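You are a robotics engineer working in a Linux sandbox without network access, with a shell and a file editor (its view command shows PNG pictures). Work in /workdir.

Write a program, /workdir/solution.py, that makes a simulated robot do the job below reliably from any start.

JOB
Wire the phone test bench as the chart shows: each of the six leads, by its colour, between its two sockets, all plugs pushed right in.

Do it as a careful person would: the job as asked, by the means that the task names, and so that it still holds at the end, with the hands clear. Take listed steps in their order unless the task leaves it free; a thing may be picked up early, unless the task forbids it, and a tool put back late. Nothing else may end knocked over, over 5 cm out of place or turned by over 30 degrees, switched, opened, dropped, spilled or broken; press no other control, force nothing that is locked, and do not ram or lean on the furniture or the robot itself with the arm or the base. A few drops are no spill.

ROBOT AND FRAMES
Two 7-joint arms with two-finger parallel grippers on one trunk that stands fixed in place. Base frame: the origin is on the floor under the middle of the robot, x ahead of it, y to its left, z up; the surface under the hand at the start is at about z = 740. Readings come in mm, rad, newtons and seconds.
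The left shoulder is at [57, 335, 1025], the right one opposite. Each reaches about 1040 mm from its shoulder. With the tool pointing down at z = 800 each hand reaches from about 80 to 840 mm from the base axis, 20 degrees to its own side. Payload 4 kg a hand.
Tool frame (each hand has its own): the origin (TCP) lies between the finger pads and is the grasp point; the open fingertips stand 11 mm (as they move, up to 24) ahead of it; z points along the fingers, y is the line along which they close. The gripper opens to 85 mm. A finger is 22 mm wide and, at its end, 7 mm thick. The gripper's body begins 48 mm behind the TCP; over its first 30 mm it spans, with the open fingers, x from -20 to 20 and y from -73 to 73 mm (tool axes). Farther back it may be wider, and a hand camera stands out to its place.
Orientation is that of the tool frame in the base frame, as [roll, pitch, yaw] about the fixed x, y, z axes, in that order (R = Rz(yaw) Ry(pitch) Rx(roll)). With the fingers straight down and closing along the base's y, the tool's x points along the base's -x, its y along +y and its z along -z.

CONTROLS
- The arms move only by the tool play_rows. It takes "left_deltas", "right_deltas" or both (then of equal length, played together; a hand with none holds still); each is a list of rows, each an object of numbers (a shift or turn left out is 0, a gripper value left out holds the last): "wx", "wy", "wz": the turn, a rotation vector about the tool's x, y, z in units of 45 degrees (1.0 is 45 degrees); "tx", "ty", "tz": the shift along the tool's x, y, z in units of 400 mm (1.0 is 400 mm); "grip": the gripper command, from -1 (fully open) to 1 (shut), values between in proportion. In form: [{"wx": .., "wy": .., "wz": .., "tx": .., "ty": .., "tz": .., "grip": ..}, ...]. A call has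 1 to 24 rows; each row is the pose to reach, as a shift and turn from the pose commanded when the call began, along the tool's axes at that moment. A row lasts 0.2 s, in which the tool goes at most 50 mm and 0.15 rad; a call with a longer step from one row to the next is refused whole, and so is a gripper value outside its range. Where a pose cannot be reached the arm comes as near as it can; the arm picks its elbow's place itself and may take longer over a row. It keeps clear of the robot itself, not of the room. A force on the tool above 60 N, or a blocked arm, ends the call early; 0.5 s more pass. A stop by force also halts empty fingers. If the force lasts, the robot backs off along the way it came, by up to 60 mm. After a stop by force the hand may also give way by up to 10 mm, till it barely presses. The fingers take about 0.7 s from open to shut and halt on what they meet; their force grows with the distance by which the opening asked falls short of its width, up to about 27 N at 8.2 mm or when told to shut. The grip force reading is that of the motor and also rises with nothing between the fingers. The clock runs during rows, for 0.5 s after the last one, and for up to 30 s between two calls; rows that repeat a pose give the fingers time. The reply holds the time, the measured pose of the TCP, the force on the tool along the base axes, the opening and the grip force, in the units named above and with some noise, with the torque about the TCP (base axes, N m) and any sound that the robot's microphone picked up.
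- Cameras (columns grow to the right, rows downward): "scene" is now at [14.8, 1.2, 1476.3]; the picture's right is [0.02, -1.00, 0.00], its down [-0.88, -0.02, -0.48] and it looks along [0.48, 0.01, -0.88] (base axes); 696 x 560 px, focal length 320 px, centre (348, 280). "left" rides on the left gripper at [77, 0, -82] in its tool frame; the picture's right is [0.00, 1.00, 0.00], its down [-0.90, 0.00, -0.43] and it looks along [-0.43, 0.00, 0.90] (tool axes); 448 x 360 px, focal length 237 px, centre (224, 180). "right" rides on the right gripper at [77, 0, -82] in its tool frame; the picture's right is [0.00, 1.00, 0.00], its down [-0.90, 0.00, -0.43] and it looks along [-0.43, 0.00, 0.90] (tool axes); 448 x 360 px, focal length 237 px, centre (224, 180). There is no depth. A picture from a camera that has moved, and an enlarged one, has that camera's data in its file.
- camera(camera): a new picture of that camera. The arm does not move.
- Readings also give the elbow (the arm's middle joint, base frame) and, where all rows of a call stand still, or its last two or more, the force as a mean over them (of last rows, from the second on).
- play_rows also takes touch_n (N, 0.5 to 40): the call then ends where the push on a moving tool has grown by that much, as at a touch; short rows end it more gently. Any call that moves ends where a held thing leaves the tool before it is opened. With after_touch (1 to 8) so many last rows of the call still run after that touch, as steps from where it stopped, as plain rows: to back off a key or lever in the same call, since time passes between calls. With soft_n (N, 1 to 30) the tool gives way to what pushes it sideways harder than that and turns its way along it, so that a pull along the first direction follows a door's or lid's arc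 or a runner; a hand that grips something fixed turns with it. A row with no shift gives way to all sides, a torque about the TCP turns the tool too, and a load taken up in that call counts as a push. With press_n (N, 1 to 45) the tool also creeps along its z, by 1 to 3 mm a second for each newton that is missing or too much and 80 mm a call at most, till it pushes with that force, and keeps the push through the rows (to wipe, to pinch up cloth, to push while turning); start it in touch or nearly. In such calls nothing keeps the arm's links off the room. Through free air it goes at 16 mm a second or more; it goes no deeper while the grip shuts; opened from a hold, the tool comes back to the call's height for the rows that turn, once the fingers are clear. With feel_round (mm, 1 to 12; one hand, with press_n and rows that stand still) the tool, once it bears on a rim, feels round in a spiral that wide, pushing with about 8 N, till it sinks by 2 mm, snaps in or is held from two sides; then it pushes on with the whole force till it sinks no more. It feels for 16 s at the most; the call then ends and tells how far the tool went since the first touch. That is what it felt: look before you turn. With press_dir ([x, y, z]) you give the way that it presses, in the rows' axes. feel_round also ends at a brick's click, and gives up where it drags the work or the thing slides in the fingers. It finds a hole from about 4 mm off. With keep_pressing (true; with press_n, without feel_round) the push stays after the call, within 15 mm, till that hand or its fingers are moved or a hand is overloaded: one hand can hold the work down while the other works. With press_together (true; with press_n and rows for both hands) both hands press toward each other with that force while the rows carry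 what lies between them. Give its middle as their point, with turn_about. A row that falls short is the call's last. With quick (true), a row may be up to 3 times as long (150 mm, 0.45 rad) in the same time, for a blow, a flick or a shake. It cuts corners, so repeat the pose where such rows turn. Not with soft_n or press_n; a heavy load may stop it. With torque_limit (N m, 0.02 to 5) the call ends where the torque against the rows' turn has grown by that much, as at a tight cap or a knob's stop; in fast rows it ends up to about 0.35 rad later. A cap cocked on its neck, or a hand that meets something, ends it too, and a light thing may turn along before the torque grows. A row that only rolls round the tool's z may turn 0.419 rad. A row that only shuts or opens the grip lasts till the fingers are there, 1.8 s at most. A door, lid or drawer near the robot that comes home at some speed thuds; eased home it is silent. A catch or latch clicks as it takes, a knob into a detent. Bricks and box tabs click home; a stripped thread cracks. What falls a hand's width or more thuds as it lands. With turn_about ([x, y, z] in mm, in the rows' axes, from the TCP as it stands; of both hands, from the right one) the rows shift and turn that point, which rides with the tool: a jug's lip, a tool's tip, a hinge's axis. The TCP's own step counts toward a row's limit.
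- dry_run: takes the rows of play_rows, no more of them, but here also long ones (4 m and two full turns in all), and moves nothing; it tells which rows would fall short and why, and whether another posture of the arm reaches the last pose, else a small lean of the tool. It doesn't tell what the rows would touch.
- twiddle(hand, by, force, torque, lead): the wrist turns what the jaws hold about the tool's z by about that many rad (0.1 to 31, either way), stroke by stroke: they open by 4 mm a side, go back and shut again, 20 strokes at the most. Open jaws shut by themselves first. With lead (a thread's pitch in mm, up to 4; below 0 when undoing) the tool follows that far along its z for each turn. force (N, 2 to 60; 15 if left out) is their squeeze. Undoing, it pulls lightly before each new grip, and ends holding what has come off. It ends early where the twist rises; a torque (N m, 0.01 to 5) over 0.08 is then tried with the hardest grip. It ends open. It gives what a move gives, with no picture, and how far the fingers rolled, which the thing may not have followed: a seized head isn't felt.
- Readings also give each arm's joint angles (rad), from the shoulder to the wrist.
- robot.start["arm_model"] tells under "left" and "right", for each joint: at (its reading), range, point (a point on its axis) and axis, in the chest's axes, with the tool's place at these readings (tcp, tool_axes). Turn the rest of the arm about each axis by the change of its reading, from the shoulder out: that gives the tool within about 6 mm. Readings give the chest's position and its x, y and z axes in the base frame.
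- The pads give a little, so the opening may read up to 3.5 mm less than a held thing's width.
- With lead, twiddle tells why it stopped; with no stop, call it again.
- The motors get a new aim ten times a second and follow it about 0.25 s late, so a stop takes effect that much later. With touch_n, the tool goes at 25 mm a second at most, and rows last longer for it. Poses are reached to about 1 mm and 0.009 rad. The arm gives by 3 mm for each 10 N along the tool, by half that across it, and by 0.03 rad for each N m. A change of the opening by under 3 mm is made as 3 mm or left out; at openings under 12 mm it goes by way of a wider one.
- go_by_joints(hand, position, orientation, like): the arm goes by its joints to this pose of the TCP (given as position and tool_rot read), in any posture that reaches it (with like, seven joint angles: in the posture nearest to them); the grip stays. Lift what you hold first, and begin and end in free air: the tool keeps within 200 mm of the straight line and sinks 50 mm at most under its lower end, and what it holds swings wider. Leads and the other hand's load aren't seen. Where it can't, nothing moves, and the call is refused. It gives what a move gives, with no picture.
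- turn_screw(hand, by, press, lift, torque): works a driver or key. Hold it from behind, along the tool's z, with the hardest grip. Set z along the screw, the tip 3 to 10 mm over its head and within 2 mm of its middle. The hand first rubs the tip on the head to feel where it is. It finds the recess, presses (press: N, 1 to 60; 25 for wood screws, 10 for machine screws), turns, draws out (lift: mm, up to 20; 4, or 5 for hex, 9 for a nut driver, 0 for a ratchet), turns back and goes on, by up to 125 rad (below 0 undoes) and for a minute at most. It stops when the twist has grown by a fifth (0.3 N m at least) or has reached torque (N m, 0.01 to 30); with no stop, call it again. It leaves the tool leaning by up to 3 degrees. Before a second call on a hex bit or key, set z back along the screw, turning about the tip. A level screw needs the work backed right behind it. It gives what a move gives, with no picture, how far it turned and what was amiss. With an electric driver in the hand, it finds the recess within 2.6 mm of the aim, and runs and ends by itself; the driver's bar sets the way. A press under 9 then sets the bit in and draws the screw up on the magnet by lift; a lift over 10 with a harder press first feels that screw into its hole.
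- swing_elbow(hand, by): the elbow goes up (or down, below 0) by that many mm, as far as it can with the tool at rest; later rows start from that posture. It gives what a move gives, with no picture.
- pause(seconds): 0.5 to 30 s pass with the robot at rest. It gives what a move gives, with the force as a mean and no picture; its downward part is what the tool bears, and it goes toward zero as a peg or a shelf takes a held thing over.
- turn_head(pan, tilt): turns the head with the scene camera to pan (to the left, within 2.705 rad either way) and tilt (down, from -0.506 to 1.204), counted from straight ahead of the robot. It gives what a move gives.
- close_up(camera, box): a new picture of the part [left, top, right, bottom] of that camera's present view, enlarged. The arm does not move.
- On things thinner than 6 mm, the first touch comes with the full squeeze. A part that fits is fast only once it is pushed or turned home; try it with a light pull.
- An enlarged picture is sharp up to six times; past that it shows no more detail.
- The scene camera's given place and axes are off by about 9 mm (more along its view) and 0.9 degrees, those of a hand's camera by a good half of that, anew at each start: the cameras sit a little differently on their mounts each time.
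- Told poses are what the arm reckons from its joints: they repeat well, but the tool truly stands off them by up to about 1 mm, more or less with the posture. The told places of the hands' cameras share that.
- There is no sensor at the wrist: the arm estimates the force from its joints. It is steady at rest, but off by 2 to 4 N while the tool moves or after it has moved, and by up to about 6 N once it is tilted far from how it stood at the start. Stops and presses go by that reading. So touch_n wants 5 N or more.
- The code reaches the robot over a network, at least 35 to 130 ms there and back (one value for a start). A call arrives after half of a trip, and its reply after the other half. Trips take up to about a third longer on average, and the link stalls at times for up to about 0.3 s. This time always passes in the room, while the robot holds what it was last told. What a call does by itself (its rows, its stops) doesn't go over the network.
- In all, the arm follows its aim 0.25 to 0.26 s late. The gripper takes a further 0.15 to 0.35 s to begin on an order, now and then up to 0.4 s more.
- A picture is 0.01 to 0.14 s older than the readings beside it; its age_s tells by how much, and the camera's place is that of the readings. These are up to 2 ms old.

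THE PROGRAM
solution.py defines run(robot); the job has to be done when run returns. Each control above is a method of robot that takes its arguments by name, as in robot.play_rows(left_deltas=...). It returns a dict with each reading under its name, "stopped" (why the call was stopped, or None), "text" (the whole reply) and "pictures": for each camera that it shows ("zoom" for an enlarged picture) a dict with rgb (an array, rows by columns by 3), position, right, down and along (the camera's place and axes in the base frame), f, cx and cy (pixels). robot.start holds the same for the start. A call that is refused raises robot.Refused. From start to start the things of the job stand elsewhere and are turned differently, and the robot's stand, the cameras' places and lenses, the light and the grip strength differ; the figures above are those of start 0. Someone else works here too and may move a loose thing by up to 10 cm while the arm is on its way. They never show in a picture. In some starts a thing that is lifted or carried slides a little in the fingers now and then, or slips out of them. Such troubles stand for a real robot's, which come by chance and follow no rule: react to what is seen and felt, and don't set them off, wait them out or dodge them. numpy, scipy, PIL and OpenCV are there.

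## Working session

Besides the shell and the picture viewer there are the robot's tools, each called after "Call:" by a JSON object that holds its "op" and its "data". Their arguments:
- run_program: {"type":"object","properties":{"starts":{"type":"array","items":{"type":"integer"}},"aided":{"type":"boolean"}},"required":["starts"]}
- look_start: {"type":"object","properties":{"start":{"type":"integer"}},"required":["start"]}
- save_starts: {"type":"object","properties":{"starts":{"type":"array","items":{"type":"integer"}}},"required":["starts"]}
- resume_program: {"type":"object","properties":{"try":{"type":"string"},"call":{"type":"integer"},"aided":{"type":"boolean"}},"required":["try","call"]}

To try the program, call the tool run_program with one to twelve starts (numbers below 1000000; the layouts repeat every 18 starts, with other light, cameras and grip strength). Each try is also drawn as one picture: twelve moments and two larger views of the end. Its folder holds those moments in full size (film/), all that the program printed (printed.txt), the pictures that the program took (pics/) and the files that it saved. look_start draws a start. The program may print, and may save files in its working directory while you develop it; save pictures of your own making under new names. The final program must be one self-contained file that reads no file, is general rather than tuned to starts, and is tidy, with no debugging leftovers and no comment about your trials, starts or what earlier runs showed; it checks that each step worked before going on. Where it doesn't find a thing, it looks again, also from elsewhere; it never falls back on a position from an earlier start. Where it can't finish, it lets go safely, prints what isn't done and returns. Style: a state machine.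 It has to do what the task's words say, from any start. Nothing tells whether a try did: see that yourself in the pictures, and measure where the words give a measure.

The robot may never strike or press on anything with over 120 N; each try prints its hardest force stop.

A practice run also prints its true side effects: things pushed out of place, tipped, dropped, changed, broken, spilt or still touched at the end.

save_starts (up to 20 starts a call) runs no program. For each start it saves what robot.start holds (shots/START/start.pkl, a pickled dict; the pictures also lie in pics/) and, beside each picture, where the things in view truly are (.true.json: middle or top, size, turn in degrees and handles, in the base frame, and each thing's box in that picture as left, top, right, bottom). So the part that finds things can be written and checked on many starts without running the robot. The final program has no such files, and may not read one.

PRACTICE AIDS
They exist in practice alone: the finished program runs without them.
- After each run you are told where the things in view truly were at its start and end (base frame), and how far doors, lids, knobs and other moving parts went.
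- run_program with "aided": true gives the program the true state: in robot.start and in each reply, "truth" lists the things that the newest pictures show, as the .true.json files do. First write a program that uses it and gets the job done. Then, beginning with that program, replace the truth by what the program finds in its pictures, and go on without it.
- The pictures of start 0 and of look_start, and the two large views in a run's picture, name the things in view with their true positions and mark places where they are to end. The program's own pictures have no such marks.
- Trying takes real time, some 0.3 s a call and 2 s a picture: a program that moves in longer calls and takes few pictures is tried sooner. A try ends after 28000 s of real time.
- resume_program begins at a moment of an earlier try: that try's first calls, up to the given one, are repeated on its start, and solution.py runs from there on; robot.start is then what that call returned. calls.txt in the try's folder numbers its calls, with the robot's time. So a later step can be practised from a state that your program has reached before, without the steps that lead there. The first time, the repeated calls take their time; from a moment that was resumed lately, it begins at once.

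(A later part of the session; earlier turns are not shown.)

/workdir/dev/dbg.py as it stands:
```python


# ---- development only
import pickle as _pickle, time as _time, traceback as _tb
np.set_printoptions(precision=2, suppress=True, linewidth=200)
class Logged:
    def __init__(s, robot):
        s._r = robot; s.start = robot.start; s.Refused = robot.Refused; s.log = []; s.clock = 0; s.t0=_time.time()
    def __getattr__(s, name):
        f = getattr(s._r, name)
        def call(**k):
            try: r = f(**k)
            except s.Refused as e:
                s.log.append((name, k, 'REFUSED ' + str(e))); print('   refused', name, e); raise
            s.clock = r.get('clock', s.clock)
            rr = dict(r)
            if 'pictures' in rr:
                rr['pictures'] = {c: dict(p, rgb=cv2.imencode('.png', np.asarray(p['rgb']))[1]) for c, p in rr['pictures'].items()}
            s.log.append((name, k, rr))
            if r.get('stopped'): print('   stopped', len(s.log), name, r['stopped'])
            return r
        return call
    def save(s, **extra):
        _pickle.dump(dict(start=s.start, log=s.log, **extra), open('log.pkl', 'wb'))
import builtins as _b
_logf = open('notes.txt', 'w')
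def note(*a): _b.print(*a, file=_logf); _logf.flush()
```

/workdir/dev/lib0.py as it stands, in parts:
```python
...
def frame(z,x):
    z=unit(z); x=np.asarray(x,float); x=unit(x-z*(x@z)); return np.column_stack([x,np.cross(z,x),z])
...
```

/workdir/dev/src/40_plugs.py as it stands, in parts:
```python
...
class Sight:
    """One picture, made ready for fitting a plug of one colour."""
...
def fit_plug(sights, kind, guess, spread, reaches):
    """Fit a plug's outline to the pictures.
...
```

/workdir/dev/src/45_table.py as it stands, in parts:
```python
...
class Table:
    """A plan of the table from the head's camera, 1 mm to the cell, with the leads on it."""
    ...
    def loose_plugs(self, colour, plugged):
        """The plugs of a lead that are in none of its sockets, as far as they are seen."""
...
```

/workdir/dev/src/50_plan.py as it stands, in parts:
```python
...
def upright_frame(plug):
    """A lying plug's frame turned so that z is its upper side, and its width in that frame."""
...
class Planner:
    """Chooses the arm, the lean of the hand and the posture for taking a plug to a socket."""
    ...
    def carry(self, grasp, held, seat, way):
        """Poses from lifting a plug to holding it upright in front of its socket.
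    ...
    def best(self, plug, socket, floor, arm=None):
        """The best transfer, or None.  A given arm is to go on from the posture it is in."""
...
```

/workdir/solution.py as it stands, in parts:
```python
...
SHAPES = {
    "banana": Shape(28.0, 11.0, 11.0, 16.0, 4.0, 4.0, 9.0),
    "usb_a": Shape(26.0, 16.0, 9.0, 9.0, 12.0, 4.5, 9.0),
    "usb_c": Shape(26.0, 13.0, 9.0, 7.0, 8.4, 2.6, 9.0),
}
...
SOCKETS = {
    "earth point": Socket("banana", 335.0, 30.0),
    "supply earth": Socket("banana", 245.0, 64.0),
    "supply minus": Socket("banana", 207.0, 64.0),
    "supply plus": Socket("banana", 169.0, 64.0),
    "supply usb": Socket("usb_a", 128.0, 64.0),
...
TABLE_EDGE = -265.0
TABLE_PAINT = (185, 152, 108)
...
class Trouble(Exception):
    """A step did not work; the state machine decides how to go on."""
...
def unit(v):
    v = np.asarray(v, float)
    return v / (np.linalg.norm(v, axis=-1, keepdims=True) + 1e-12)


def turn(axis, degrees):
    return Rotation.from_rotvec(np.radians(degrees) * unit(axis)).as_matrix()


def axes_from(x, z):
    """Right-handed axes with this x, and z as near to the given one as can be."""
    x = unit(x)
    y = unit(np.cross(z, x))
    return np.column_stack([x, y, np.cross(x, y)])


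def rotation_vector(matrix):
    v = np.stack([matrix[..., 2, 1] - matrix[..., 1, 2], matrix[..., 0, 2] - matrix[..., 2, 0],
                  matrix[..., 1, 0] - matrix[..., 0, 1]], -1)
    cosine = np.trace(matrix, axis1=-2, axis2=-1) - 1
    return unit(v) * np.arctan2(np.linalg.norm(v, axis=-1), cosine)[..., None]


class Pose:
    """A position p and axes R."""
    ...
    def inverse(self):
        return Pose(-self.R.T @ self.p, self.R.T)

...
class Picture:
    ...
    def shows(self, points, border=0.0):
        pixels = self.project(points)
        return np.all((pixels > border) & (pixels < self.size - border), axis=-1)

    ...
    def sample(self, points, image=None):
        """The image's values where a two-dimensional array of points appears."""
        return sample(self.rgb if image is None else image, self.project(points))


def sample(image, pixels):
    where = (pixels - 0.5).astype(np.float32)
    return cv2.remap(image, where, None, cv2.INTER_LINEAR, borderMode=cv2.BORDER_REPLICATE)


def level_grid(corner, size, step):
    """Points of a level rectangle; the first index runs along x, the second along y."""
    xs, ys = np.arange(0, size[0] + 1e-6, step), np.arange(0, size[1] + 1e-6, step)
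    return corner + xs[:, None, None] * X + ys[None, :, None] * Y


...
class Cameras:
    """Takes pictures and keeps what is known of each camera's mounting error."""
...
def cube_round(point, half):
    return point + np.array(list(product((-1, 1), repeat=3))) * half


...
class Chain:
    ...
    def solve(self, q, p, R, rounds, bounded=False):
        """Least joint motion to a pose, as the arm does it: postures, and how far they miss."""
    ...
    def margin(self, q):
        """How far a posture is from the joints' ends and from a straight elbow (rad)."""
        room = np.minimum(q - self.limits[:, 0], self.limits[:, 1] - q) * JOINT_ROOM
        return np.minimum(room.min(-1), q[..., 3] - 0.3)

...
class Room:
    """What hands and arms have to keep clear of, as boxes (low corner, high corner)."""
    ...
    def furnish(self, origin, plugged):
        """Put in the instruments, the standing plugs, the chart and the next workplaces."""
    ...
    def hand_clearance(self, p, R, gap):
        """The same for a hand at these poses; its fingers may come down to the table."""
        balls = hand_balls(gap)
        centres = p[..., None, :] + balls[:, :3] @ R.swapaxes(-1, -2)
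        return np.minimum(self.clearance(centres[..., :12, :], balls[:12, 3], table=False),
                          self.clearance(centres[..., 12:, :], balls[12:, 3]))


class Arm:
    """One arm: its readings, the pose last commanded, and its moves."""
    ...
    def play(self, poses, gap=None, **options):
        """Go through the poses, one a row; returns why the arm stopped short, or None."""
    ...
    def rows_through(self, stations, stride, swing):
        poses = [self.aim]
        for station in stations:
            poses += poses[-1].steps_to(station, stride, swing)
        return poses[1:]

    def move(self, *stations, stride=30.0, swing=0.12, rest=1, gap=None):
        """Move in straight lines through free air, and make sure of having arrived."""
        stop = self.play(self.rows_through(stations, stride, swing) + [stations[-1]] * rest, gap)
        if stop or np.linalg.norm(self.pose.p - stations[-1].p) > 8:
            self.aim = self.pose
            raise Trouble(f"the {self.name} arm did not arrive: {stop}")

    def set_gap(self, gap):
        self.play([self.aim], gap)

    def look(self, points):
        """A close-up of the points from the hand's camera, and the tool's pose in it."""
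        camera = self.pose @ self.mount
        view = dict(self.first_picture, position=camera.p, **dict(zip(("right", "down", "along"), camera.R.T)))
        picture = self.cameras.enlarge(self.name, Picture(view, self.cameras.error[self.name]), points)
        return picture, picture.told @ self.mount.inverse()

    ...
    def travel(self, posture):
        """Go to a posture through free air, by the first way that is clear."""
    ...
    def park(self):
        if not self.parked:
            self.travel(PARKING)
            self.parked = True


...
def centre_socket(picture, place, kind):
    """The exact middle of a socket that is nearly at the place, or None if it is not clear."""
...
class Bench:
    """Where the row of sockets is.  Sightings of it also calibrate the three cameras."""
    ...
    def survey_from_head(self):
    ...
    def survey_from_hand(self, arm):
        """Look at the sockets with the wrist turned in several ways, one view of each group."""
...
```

```bash
cd /workdir/dev; cat > src/55_hand.py <<'E'
# -------------------------------------------------------------- handling one plug

class Handling:
    """One arm's work on one plug, from looking at it to letting go of it."""

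    def __init__(self, transfer, planner, table):
        self.transfer, self.planner, self.table = transfer, planner, table
        self.arm, self.plug, self.bench = transfer.arm, transfer.plug, planner.bench
        self.shape = SHAPES[self.plug.kind]
        self.width = upright_frame(self.plug)[1]
        self.held = None     # the plug's pose in the tool's frame
        self.seat = None     # its pose once it is home

    def sight(self, middle, half):
        """A close-up from the hand, ready for fitting, and the tool's pose in it."""
        picture, tool = self.arm.look(cube_round(middle, half))
        return Sight(picture, self.plug.colour, self.arm.cameras.gain[self.arm.name]), tool

    def viewpoints(self):
        """Two poses near the hand from which its camera sees the plug from either side."""
        arm, ahead = self.arm, unit(self.plug.pose.R[:, 0] * (1, 1, 0))
        left = np.cross(Z, ahead)
        shifts = np.array([side * left - 40 * ahead + rise * Z for rise in (0, 40) for side in range(-100, 101, 20)])
        p, R = arm.aim.p + shifts, np.broadcast_to(arm.aim.R, (len(shifts), 3, 3))
        q, miss = arm.chain.solve(np.tile(arm.joints, (len(p), 1)), p, R, 6)
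        free = (miss < 0.01) & (arm.chain.margin(q) > 0.03) & (arm.room.hand_clearance(p, R, 30.0) > 8)
        costs = np.where(free, 0, 1e3) + shifts[:, 2] / 2 + np.abs(shifts @ left) / 4
        costs += np.maximum(p[:, 0] - self.bench.origin[0] + 60, 0) / 2
        base = np.abs((shifts @ left)[:, None] - shifts @ left)
        pairs = costs[:, None] + costs + 2 * np.abs(base - 120)
        if pairs.min() >= 1e3:
            raise Trouble("there is no room to look at the plug")
        return [Pose(p[i], R[i]) for i in np.unravel_index(pairs.argmin(), pairs.shape)]

    def measure(self):
        """Go over the plug and find its exact pose from two sides."""
        arm, rough = self.arm, self.plug
        arm.travel(self.transfer.posture)
        hover, middle, pictures = arm.aim, rough.pose.at(-12, 0, 0), []
        for view in self.viewpoints():
            arm.move(view, gap=self.width + OPENING, rest=2)
            pictures.append(arm.look(cube_round(middle + 5 * Z, (32, 32, 8)))[0])
        arm.move(hover)
        self.balance(pictures)
        sights = [Sight(picture, rough.colour, arm.cameras.gain[arm.name]) for picture in pictures]
        rise = (self.table.eye - middle) / (self.table.eye - middle)[2]
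        fits = []
        for height, pitch in ((0, 0), (5, 15), (12, 5), (14, 35), (26, 20), (40, 45)):
            for roll in (0, 45) if rough.kind == "banana" else (0, 50, -50, 90):
                guess = Pose(middle + height * rise, rough.pose.R @ turn(Y, pitch) @ turn(X, roll)) + 0
                guess = guess @ Pose((12, 0, 0), np.eye(3))
                fits.append(fit_plug(sights, rough.kind, guess, (8, 8, 8, 15, 15, 15), (7, 5, 3.5, 2.5, 1.5, 1)))
            if max(score for _, score in fits) > 0.75 and height:
                break
        pose, score = fit_plug(sights, rough.kind, max(fits, key=lambda fit: fit[1])[0], (3, 3, 3, 8, 8, 8),
                               (1.2, 0.8, 0.6, 0.6))
        if score < 0.45:
            raise Trouble(f"the {rough.colour} plug is not where it was seen")
        self.plug = rough._replace(pose=pose, score=score)
        self.sights = sights

    def balance(self, pictures):
        """Take the hand camera's colour balance from the table top in its pictures."""
        grid = level_grid(self.bench.origin + (TABLE_EDGE + 10, -450, 0), (220, 900), 5.0)
        colours = np.concatenate([picture.sample(grid)[picture.shows(grid)] for picture in pictures])
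        colours = colours[colours[:, 0] > 1.2 * colours[:, 2] + 10]
        if len(colours) > 30:
            self.arm.cameras.gain[self.arm.name] = TABLE_PAINT / np.median(colours, axis=0)

    def grip(self, floor):
        """Come down on the plug and shut the fingers on it."""
        arm = self.arm
        transfer = self.planner.best(self.plug, self.transfer.socket, floor, arm)
        if transfer is None:
            raise Trouble("the plug lies awkwardly")
        self.transfer, self.seat = transfer, transfer.seat
        frame, self.width = upright_frame(self.plug)
        grasp = transfer.grasp
        arm.move(grasp + Z * HOVER, grasp + Z * 16, stride=20, gap=self.width + OPENING, rest=2)
        sight = self.sight(frame.at(-12, 0, 0), 24)[0]
        pose, score = fit_plug([sight], self.plug.kind, self.plug.pose, (3, 3, 0.5, 3, 1, 4), (3, 2, 1, 0.6))
        shift = (pose.at(-12, 0, 0) - self.plug.pose.at(-12, 0, 0)) * (1, 1, 0)
        if score < 0.35:
            raise Trouble("the plug has moved")
        grasp = grasp + shift
        stop = arm.play(arm.rows_through([grasp + Z * 8, grasp], 3, 0.05) + [grasp], touch_n=7)
        if stop and arm.pose.p[2] > grasp.p[2] + 4.5:
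            raise Trouble("something is in the fingers' way")
        arm.set_gap(0)
        if not -2.0 < arm.gap - self.width < (2.8 if self.plug.kind == "banana" else 1.4):
            raise Trouble(f"the fingers stand {arm.gap} mm apart on a plug of {self.width} mm")
        self.held = self.between_fingers(arm.pose.inverse() @ pose)
        self.last = (shift, score, stop)

    def between_fingers(self, pose):
        """The pose that the flat pads force on a plug."""
        axes = axes_from(pose.R[:, 0] * (1, 0, 1), X)
        on_edge = self.width != self.shape.width
        corner = self.plug.kind == "banana" and self.arm.gap > 12
        return Pose(pose.p * (1, 0, 1), axes @ turn(X, 90 * on_edge + 45 * corner))

    def refit(self, spread, reaches):
        """Fit the held plug in a new close-up; returns its pose in the tool's frame, and the score."""
        sight, tool = self.sight((self.arm.pose @ self.held).at(-8, 0, 0), 22)
        pose, score = fit_plug([sight], self.plug.kind, tool @ self.held, spread, reaches)
        return tool.inverse() @ pose, score
E
cat > e5.py <<'E'
def rel(a,b):
    d=a.inverse()@b; return np.r_[d.p,np.degrees(rotation_vector(d.R))]
def run(robot):
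    robot=Logged(robot); out={}
    try:
        room=Room(); cams=Cameras(robot); arms=[Arm(robot,n,room,cams) for n in ('left','right')]
        arms[0].other,arms[1].other=arms[1],arms[0]
        for a in arms: a.park()
        robot.turn_head(pan=0.0,tilt=0.95)
        b=Bench(cams); b.survey_from_head(); room.furnish(b.origin,[])
        for a in arms: b.survey_from_hand(a); a.park()
        note(b.origin,cams.error); out.update(origin=b.origin,error=cams.error,yaw=b.yaw,offsets=b.offsets)
        T=Table(cams,b); pl=Planner(arms,room,b); plugged=[]
        high=b.origin[0]>640
        for colour,so in (('red','meter in'),('blue','tester out'),('blue','phone usb'),('red','supply plus')):
            T.look(); P=[p for p in T.loose_plugs(colour,plugged) if p.kind==SOCKETS[so].kind]
            floor=b.origin[2]+(4.4 if high else 0.8)
            t=min(filter(None,[pl.best(p,so,floor) for p in P]),key=lambda t:t.cost); arm=t.arm
            note('==',colour,so,arm.name,t.lean,t.cost,t.plug.pose.p,t.plug.score,len(robot.log))
            H=Handling(t,pl,T); H.measure(); note('fine',H.plug.pose.p,H.plug.score,rel(t.plug.pose,H.plug.pose))
            H.grip(floor); t=H.transfer; note('grip',t.lean,arm.gap,arm.reading[arm.name+'_finger_force'],H.last,H.held.p)
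            arm.move(t.carry[0],stride=15,rest=2)
            h,sc=H.refit((2,1,0.3,3,1,1),(3,2,1,0.6,0.6)); note('lifted',rel(H.held,h),sc); H.held=h
            note(robot.dry_run(**{arm.name+'_deltas':[{'tz':0.1},{'tz':3.0}]}))
            arm.move(*t.carry[1:],stride=20,swing=0.1,rest=2)
            h,sc=H.refit((2,1,1,3,3,1),(3,2,1,0.6,0.6)); note('front',rel(H.held,h),sc,arm.joints)
            held=H.between_fingers(H.held); held=Pose(H.held.p,axes_from(H.held.R[:,0],X)); pin=H.shape.pin; S=t.seat
            u=S.R[:,2]; v=S.R[:,1]
            at=lambda d,du=0,dv=0:(S+(Z*d+du*u+dv*v))@held.inverse()
            def where(): 
                e=(arm.pose@held).at(pin,0,0)-S.p; return np.array([e@u,e@v,e[2]])
            def F(): 
                f=arm.force-f0; return np.array([f@u,f@v,f[2]])
            arm.move(at(pin+12),at(pin+4),stride=10,rest=3); f0=arm.force; note('hover',where(),f0)
            pic,tool=arm.look(cube_round(S.p+8*Z,22)); c=centre_socket(pic,S.p,H.plug.kind); note('socket',None if c is None else ((c-S.p)@u,(c-S.p)@v))
            for du,dv in [(0,0),(1,0),(-1,0),(2,0),(-2,0),(3,0),(-3,0),(0,1),(0,-1),(0,2),(0,-2),(0,3)] if colour=='blue' or so=='meter in' else []:
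                arm.move(at(pin+3,du,dv),rest=2); f0=arm.force; w0=where()
                arm.move(at(pin-3,du,dv),stride=1.5,rest=3); note('  try',du,dv,'from',w0,'->',where(),F())
                arm.move(at(pin+3,du,dv),stride=3)
            h,sc=H.refit((2,1,1,3,3,1),(3,2,1,0.6,0.6)); note('after',rel(H.held,h),sc)
            for du,dv in [(3,0),(-2,-2.5)] if so!='supply plus' else []:
                arm.move(at(pin+1,du,dv),rest=2); f0=arm.force
                st=arm.play([arm.aim]*3,press_n=9,feel_round=5,press_dir=(arm.aim.R.T@-Z).tolist()); note('  feel',du,dv,st,where(),F(),arm.reading['text'][-300:])
                arm.aim=arm.pose; arm.move(arm.aim+Z*(pin+3-where()[2]-pin),stride=3)
                h,sc=H.refit((2,1,1,3,3,1),(3,2,1,0.6,0.6)); note('after',rel(H.held,h),sc)
            arm.move(at(pin+3),rest=2); f0=arm.force
            for d in list(np.arange(pin-2,4,-3))+list(np.arange(4,-5.1,-1)):
                arm.play([at(d)]*3); note('  push',d,where()+(0,0,pin),F())
            h,sc=H.refit((2,1,1,3,3,1),(3,2,1,0.6,0.6)); note('after',rel(H.held,h),sc)
            arm.move(at(0),rest=1); arm.set_gap(H.width+12)
            sight,_=H.sight(S.p+12*Z,24); p,sc=fit_plug([sight],H.plug.kind,S,(3,1,0.3,20,1,1),(3,2,1,0.6,0.6)); note('seated',rel(S,p),sc)
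            arm.move(t.carry[2],t.carry[1],stride=15); plugged.append(so); room.furnish(b.origin,plugged); arm.park()
        T.look()
    except Exception: note(_tb.format_exc())
    finally: robot.save(**out)
E
cat src/[1-5]*.py dbg.py e5.py > ../solution.py
```

```text
(no output)
```

Call:
{"op": "run_program", "data": {"starts": [7,13]}}

```text
start 7: the program ran to its end; ended at 224 s after 125 calls; force stops 0; side effects: tb red lead a is still touched; picture: runs/009_start7/film.png
truly, at the start (base frame, mm): black lead middle [380.0, -36.0, 742.0]; black plug middle [377.0, 284.0, 745.0], turned 0.0 degrees; black plug middle [381.0, -355.0, 745.0], turned -180.0 degrees; green lead middle [444.0, 254.0, 743.0]; green plug middle [459.0, 402.0, 745.0], turned -6.0 degrees; green plug middle [428.0, 105.0, 745.0], turned 174.0 degrees; white lead middle [521.0, -215.0, 742.0]; white plug middle [527.0, -24.0, 744.0], turned 5.0 degrees; white plug middle [492.0, -405.0, 744.0], turned 169.0 degrees; red lead middle [541.0, 298.0, 743.0]; red plug middle [573.0, 454.0, 745.0], turned -12.0 degrees; red plug middle [506.0, 142.0, 745.0], turned 168.0 degrees; blue lead middle [470.0, -88.0, 742.0]; blue plug middle [465.0, 89.0, 744.0], turned 1.0 degrees; blue plug middle [473.0, -264.0, 744.0], turned -179.0 degrees; yellow lead middle [567.0, -54.0, 742.0]
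truly, at the end (base frame, mm): black lead middle [380.0, -36.0, 742.0]; black plug middle [377.0, 284.0, 745.0], turned 0.0 degrees; black plug middle [381.0, -355.0, 745.0], turned -180.0 degrees; green lead middle [444.0, 254.0, 743.0]; green plug middle [459.0, 402.0, 745.0], turned -6.0 degrees; green plug middle [428.0, 105.0, 745.0], turned 174.0 degrees; white lead middle [521.0, -215.0, 742.0]; white plug middle [527.0, -24.0, 744.0], turned 5.0 degrees; white plug middle [492.0, -405.0, 744.0], turned 169.0 degrees; red lead middle [606.0, 115.0, 822.0]; red plug middle [614.0, 39.0, 811.0], turned 90.0 degrees; red plug middle [506.0, 108.0, 749.0], turned 119.0 degrees; blue lead middle [470.0, -88.0, 742.0]; blue plug middle [465.0, 89.0, 744.0], turned 1.0 degrees; blue plug middle [473.0, -264.0, 744.0], turned -179.0 degrees; yellow lead middle [567.0, -54.0, 742.0]

start 13: the program ran to its end; ended at 217 s after 109 calls; force stops 0; side effects: tb red lead a is still touched; picture: runs/009_start13/film.png
truly, at the start (base frame, mm): black lead middle [512.0, -23.0, 742.0]; black plug middle [526.0, 296.0, 745.0], turned -3.0 degrees; black plug middle [494.0, -342.0, 745.0], turned 177.0 degrees; green lead middle [543.0, 223.0, 743.0]; green plug middle [554.0, 372.0, 745.0], turned -4.0 degrees; green plug middle [531.0, 74.0, 745.0], turned 176.0 degrees; white lead middle [532.0, -230.0, 742.0]; white plug middle [546.0, -38.0, 744.0], turned -4.0 degrees; white plug middle [516.0, -421.0, 744.0], turned 176.0 degrees; red lead middle [636.0, 239.0, 743.0]; red plug middle [655.0, 397.0, 745.0], turned -6.0 degrees; red plug middle [616.0, 80.0, 745.0], turned 177.0 degrees; blue lead middle [591.0, -179.0, 742.0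]; blue plug middle [598.0, -2.0, 744.0], turned -2.0 degrees; blue plug middle [582.0, -354.0, 744.0], turned 178.0 degrees; yellow lead middle [632.0, 17.0, 744.0]
truly, at the end (base frame, mm): black lead middle [512.0, -23.0, 742.0]; black plug middle [526.0, 296.0, 745.0], turned -3.0 degrees; black plug middle [494.0, -342.0, 745.0], turned 177.0 degrees; green lead middle [543.0, 223.0, 743.0]; green plug middle [554.0, 372.0, 745.0], turned -4.0 degrees; green plug middle [531.0, 74.0, 745.0], turned 176.0 degrees; white lead middle [532.0, -230.0, 742.0]; white plug middle [546.0, -38.0, 744.0], turned -4.0 degrees; white plug middle [516.0, -421.0, 744.0], turned 176.0 degrees; red lead middle [681.0, 113.0, 813.0]; red plug middle [710.0, 46.0, 811.0], turned 91.0 degrees; red plug middle [614.0, 71.0, 746.0], turned 155.0 degrees; blue lead middle [591.0, -179.0, 742.0]; blue plug middle [598.0, -2.0, 744.0], turned -2.0 degrees; blue plug middle [582.0, -354.0, 744.0], turned 178.0 degrees; yellow lead middle [630.0, 15.0, 745.0]
```

```bash
cd /workdir; cut -c1-420 runs/009_start7/notes.txt; cut -c1-420 runs/009_start13/notes.txt
```

```text
[610.09  -0.3  738.78] {'scene': array([-8.4 , -0.76,  1.08,  0.  ,  0.  ,  0.01]), 'left': array([ 3.99, -3.5 ,  1.37, -0.01, -0.01,  0.  ]), 'right': array([ 5.52, -1.79, -7.38,  0.01, -0.01, -0.  ])}
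== red meter in left 45 1.762897908633198 [576.08 463.52 744.28] 0.9278858304023743 43
fine [575.45 465.66 744.22] 0.7589844654246706 [ 1.9   1.17 -0.06  4.4   0.24  2.94]
grip 45 10.8 43.0 (array([ 0.48,  0.42, -0.  ]), 0.9322221361445046, None) [ 4.82  0.   34.32]
lifted [-0.59 -0.26 -0.01 -0.67 -0.01 -0.25] 0.5345773513590926
{'stopped': None, 'text': 'left hand would fall short: row 2 (row 2: joint 4 at its end (1 is at the shoulder); short by 628.0 mm and 0.0 rad; no clear posture reaches the last pose from here)', 'left hand would fall short': 'row 2 (row 2: joint 4 at its end (1 is at the shoulder); short by 628.0 mm and 0.0 rad; no clear posture reaches the last pose from here)', 'pictures': {}}
front [-0.03  0.27 -0.11  0.97  0.01 -0.09] 0.5600073930297514 [0.93 0.71 0.18 2.01 1.89 0.45 0.53]
hover [-0.05 -0.38  3.99] [ 2.2  0.  -0.9]
socket None
  try 0 0 from [-0.15 -0.34  2.89] -> [-0.97 -0.87 -2.1 ] [-0.1 -1.   2.3]
  try 1 0 from [ 0.65 -0.26  3.29] -> [ 0.82  0.01 -0.24] [ 3.3 -1.1  7.2]
  try -1 0 from [-1.45  0.16  2.69] -> [-1.44 -0.38 -2.76] [-0.4 -1.9  0.1]
  try 2 0 from [ 2.15 -0.34  2.99] -> [ 1.92 -0.38 -0.34] [ 2.1 -0.4  6.7]
  try -2 0 from [-1.65 -0.14  2.79] -> [-1.45 -0.83 -3.01] [-0.7 -1.8  1.8]
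  try 3 0 from [ 3.45 -0.18  3.49] -> [ 3.12 -0.18 -0.44] [ 3.  -1.1  4.4]
  try -3 0 from [-3.25 -0.28  3.19] -> [-3.24 -0.28 -0.36] [1.8 0.2 4.4]
  try 0 1 from [-0.35  0.82  3.19] -> [-0.08  0.79 -0.24] [ 1.  -0.5  6. ]
  try 0 -1 from [ 0.05 -1.08  2.69] -> [-0.88 -1.08 -1.84] [-1.   0.8  2. ]
  try 0 2 from [0.25 1.26 3.29] -> [ 0.12  2.37 -0.24] [ 1.  -0.2  4.3]
  try 0 -2 from [ 0.05 -2.28  2.89] -> [-0.88 -1.34 -1.54] [-0.7  1.4  3. ]
  try 0 3 from [-0.25  2.76  2.69] -> [-0.58  2.89 -0.24] [2.6 0.1 5.1]
after [ 0.02  0.08 -0.15  1.6  -0.12 -0.62] 0.5664434219870293
  feel 3 0 None [ 3.59  8.48 -1.57] [-3.7 -1.   7. ] 21]
right_elbow: [110.9, -434.9, 1429.1]
left joints allow a turn about the tool's z of: [3.84, -3.84]
the left tool went since the first touch: [-1.5, -9.3, -1.6]
chest position: [0.0, 0.1, 1024.7]
chest axes: [[1.0, 0.0, 0.0001], [0.0, 1.0, 0.0], [-0.0001, 0.0, 1.0]]
head pan, tilt: [0.002, 0.951]
after [-1.28 -0.19 -0.25 -0.   -0.53 -0.05] 0.22430733112815338
  feel -2 -2.5 None [ 1.39 -5.37 -1.99] [ 4.2 -2.8  2.2] 1]
right_elbow: [110.9, -434.9, 1429.1]
left joints allow a turn about the tool's z of: [3.665, -4.538]
the left tool went since the first touch: [2.6, 6.2, -0.1]
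chest position: [-0.1, 0.1, 1024.7]
chest axes: [[1.0, 0.0, 0.0003], [0.0, 1.0, 0.0], [-0.0003, 0.0, 1.0]]
head pan, tilt: [0.002, 0.951]
after [-1.62  0.03 -0.08  0.   -0.29 -0.05] 0.23910592568916422
  push 14.0 [-2.28 -0.99 13.96] [1.4 0.2 5.7]
  push 11.0 [-2.65 -0.88 13.94] [ 3.2  0.3 10.3]
  push 8.0 [-3.48 -0.79 13.8 ] [ 4.3  0.  14.7]
  push 5.0 [-4.68 -0.53 13.65] [ 2.8 -0.9 18.1]
  push 4.0 [-4.88 -0.53 13.45] [ 2.6 -1.  18.5]
  push 3.0 [-5.87 -0.83 13.1 ] [ 2.7 -1.6 19.9]
  push 2.0 [-6.25 -0.66 12.94] [ 2.7 -1.6 21.6]
  push 1.0 [-7.04 -0.37 12.68] [ 2.3 -1.6 22.6]
  push 0.0 [-7.08 -0.31 12.71] [ 1.9 -1.6 22.9]
  push -1.0 [-7.67 -0.21 12.35] [ 1.8 -1.9 23.8]
  push -2.0 [-8.37 -0.22 11.75] [ 1.1 -2.  24.5]
  push -3.0 [-8.55 -0.12 11.7 ] [ 1.1 -2.  25.3]
  push -4.0 [-8.55 -0.17 11.7 ] [ 1.9 -2.3 26.9]
  push -5.0 [-8.64 -0.07 11.64] [ 2.4 -2.8 28.5]
after [ 0.45  0.09  0.1  -0.36 -0.22  0.46] 0.35748092588943836
Traceback (most recent call last):
  File "solution.py", line 1218, in run
    arm.move(at(0),rest=1); arm.set_gap(H.width+12)
    ~~~~~~~~^^^^^^^^^^^^^^
  File "solution.py", line 379, in move
    raise Trouble(f"the {self.name} arm did not arrive: {stop}")
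<run_path>.Trouble: the left arm did not arrive: None

[710.46  -0.35 738.52] {'scene': array([-1.71, -3.18,  0.27,  0.  ,  0.01,  0.01]), 'left': array([-2.66,  2.24,  6.36, -0.  ,  0.01,  0.  ]), 'right': array([-3.5 , -0.93, 10.58, -0.01, -0.  ,  0.01])}
== red meter in left 45 1.7399838813391566 [656.1  406.86 744.02] 0.9552456736564636 43
fine [656.71 407.51 744.03] 0.7565480132996072 [ 0.69 -0.54  0.01  4.18  0.01 -2.34]
grip 45 10.8 42.3 (array([-1.57,  0.59,  0.  ]), 0.8868389905708058, None) [ 3.22  0.   35.81]
lifted [ 0.59  1.09 -0.    0.94  0.04  0.81] 0.6782475769127524
{'stopped': None, 'text': 'left hand would fall short: row 2 (row 2: joint 4 at its end (1 is at the shoulder); short by 677.0 mm and 0.0 rad; no clear posture reaches the last pose from here)', 'left hand would fall short': 'row 2 (row 2: joint 4 at its end (1 is at the shoulder); short by 677.0 mm and 0.0 rad; no clear posture reaches the last pose from here)', 'pictures': {}}
front [ 0.07  0.3  -0.19  0.73 -0.83  0.44] 0.5024450263180141 [0.81 0.8  0.24 1.75 1.66 0.29 0.87]
hover [ 0.2  -0.14  3.71] [-0.9 -1.6 -0.4]
socket None
  try 0 0 from [ 0.3  -0.14  2.71] -> [-0.4   0.98 -2.58] [0.3 1.8 1. ]
  try 1 0 from [0.7  0.16 3.01] -> [ 0.17  0.96 -2.02] [-1.5  1.9  1.6]
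  try -1 0 from [-1.1  -0.14  2.81] -> [-1.09  0.36 -0.84] [0.8 0.6 3.5]
  try 2 0 from [ 1.5  -0.14  2.41] -> [ 1.47  0.36 -0.32] [ 1.3 -0.7  3.3]
  try -2 0 from [-2.1   0.31  3.01] -> [-2.73  0.07 -0.22] [ 1.7 -0.4  6. ]
  try 3 0 from [ 2.9  -0.04  3.01] -> [ 2.67  0.26 -0.22] [ 1.4 -0.9  4.4]
  try -3 0 from [-3.2   0.07  3.31] -> [-3.43  0.01 -0.32] [ 1.9 -0.3  4.8]
  try 0 1 from [-0.5   0.66  2.91] -> [-0.5   1.76 -3.29] [0.4 1.2 2.4]
  try 0 -1 from [-0.1  -0.54  2.71] -> [-0.43 -0.41 -0.22] [ 1.5 -1.2  5.1]
  try 0 2 from [-0.3   2.01  2.51] -> [-0.2   1.81 -2.89] [ 0.3 -0.1  0.7]
  try 0 -2 from [ 0.1  -1.99  3.41] -> [-0.34 -1.88 -0.42] [ 0.2 -0.3  3.6]
  try 0 3 from [-0.35  3.11  2.69] -> [-0.2   2.02 -2.69] [ 0.2 -1.   1.7]
after [ 0.13 -0.02 -0.13 -0.08 -0.94 -0.  ] 0.6235409233555776
  feel 3 0 None [ -2.64 -10.84  -2.05] [ 4.9  -0.61  9.7 ] 8]
right_elbow: [110.9, -436.9, 1428.0]
left joints allow a turn about the tool's z of: [2.094, -6.283]
the left tool went since the first touch: [4.6, 9.8, -2.0]
chest position: [-0.3, 0.1, 1024.6]
chest axes: [[1.0, 0.0, 0.0003], [0.0, 1.0, 0.0], [-0.0003, 0.0, 1.0]]
head pan, tilt: [0.002, 0.949]
after [-1.5  -0.13 -0.11 -0.33 -0.22 -0.29] 0.621038903902353
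  feel -2 -2.5 None [ 1.34 -1.17 -3.83] [0.71 4.7  3.7 ] elbow: [111.0, -436.9, 1429.0]
left joints allow a turn about the tool's z of: [3.665, -4.189]
the left tool went since the first touch: [-4.8, -2.2, -1.8]
chest position: [-0.2, 0.0, 1024.6]
chest axes: [[1.0, 0.0, 0.0002], [0.0, 1.0, 0.0001], [-0.0002, -0.0001, 1.0]]
head pan, tilt: [0.002, 0.949]
after [-1.83 -0.09 -0.09  0.07  0.26 -0.08] 0.5147491687183132
Traceback (most recent call last):
  File "solution.py", line 1214, in run
    arm.move(at(pin+3),rest=2); f0=arm.force
    ~~~~~~~~^^^^^^^^^^^^^^^^^^
  File "solution.py", line 379, in move
    raise Trouble(f"the {self.name} arm did not arrive: {stop}")
<run_path>.Trouble: the left arm did not arrive: None
```

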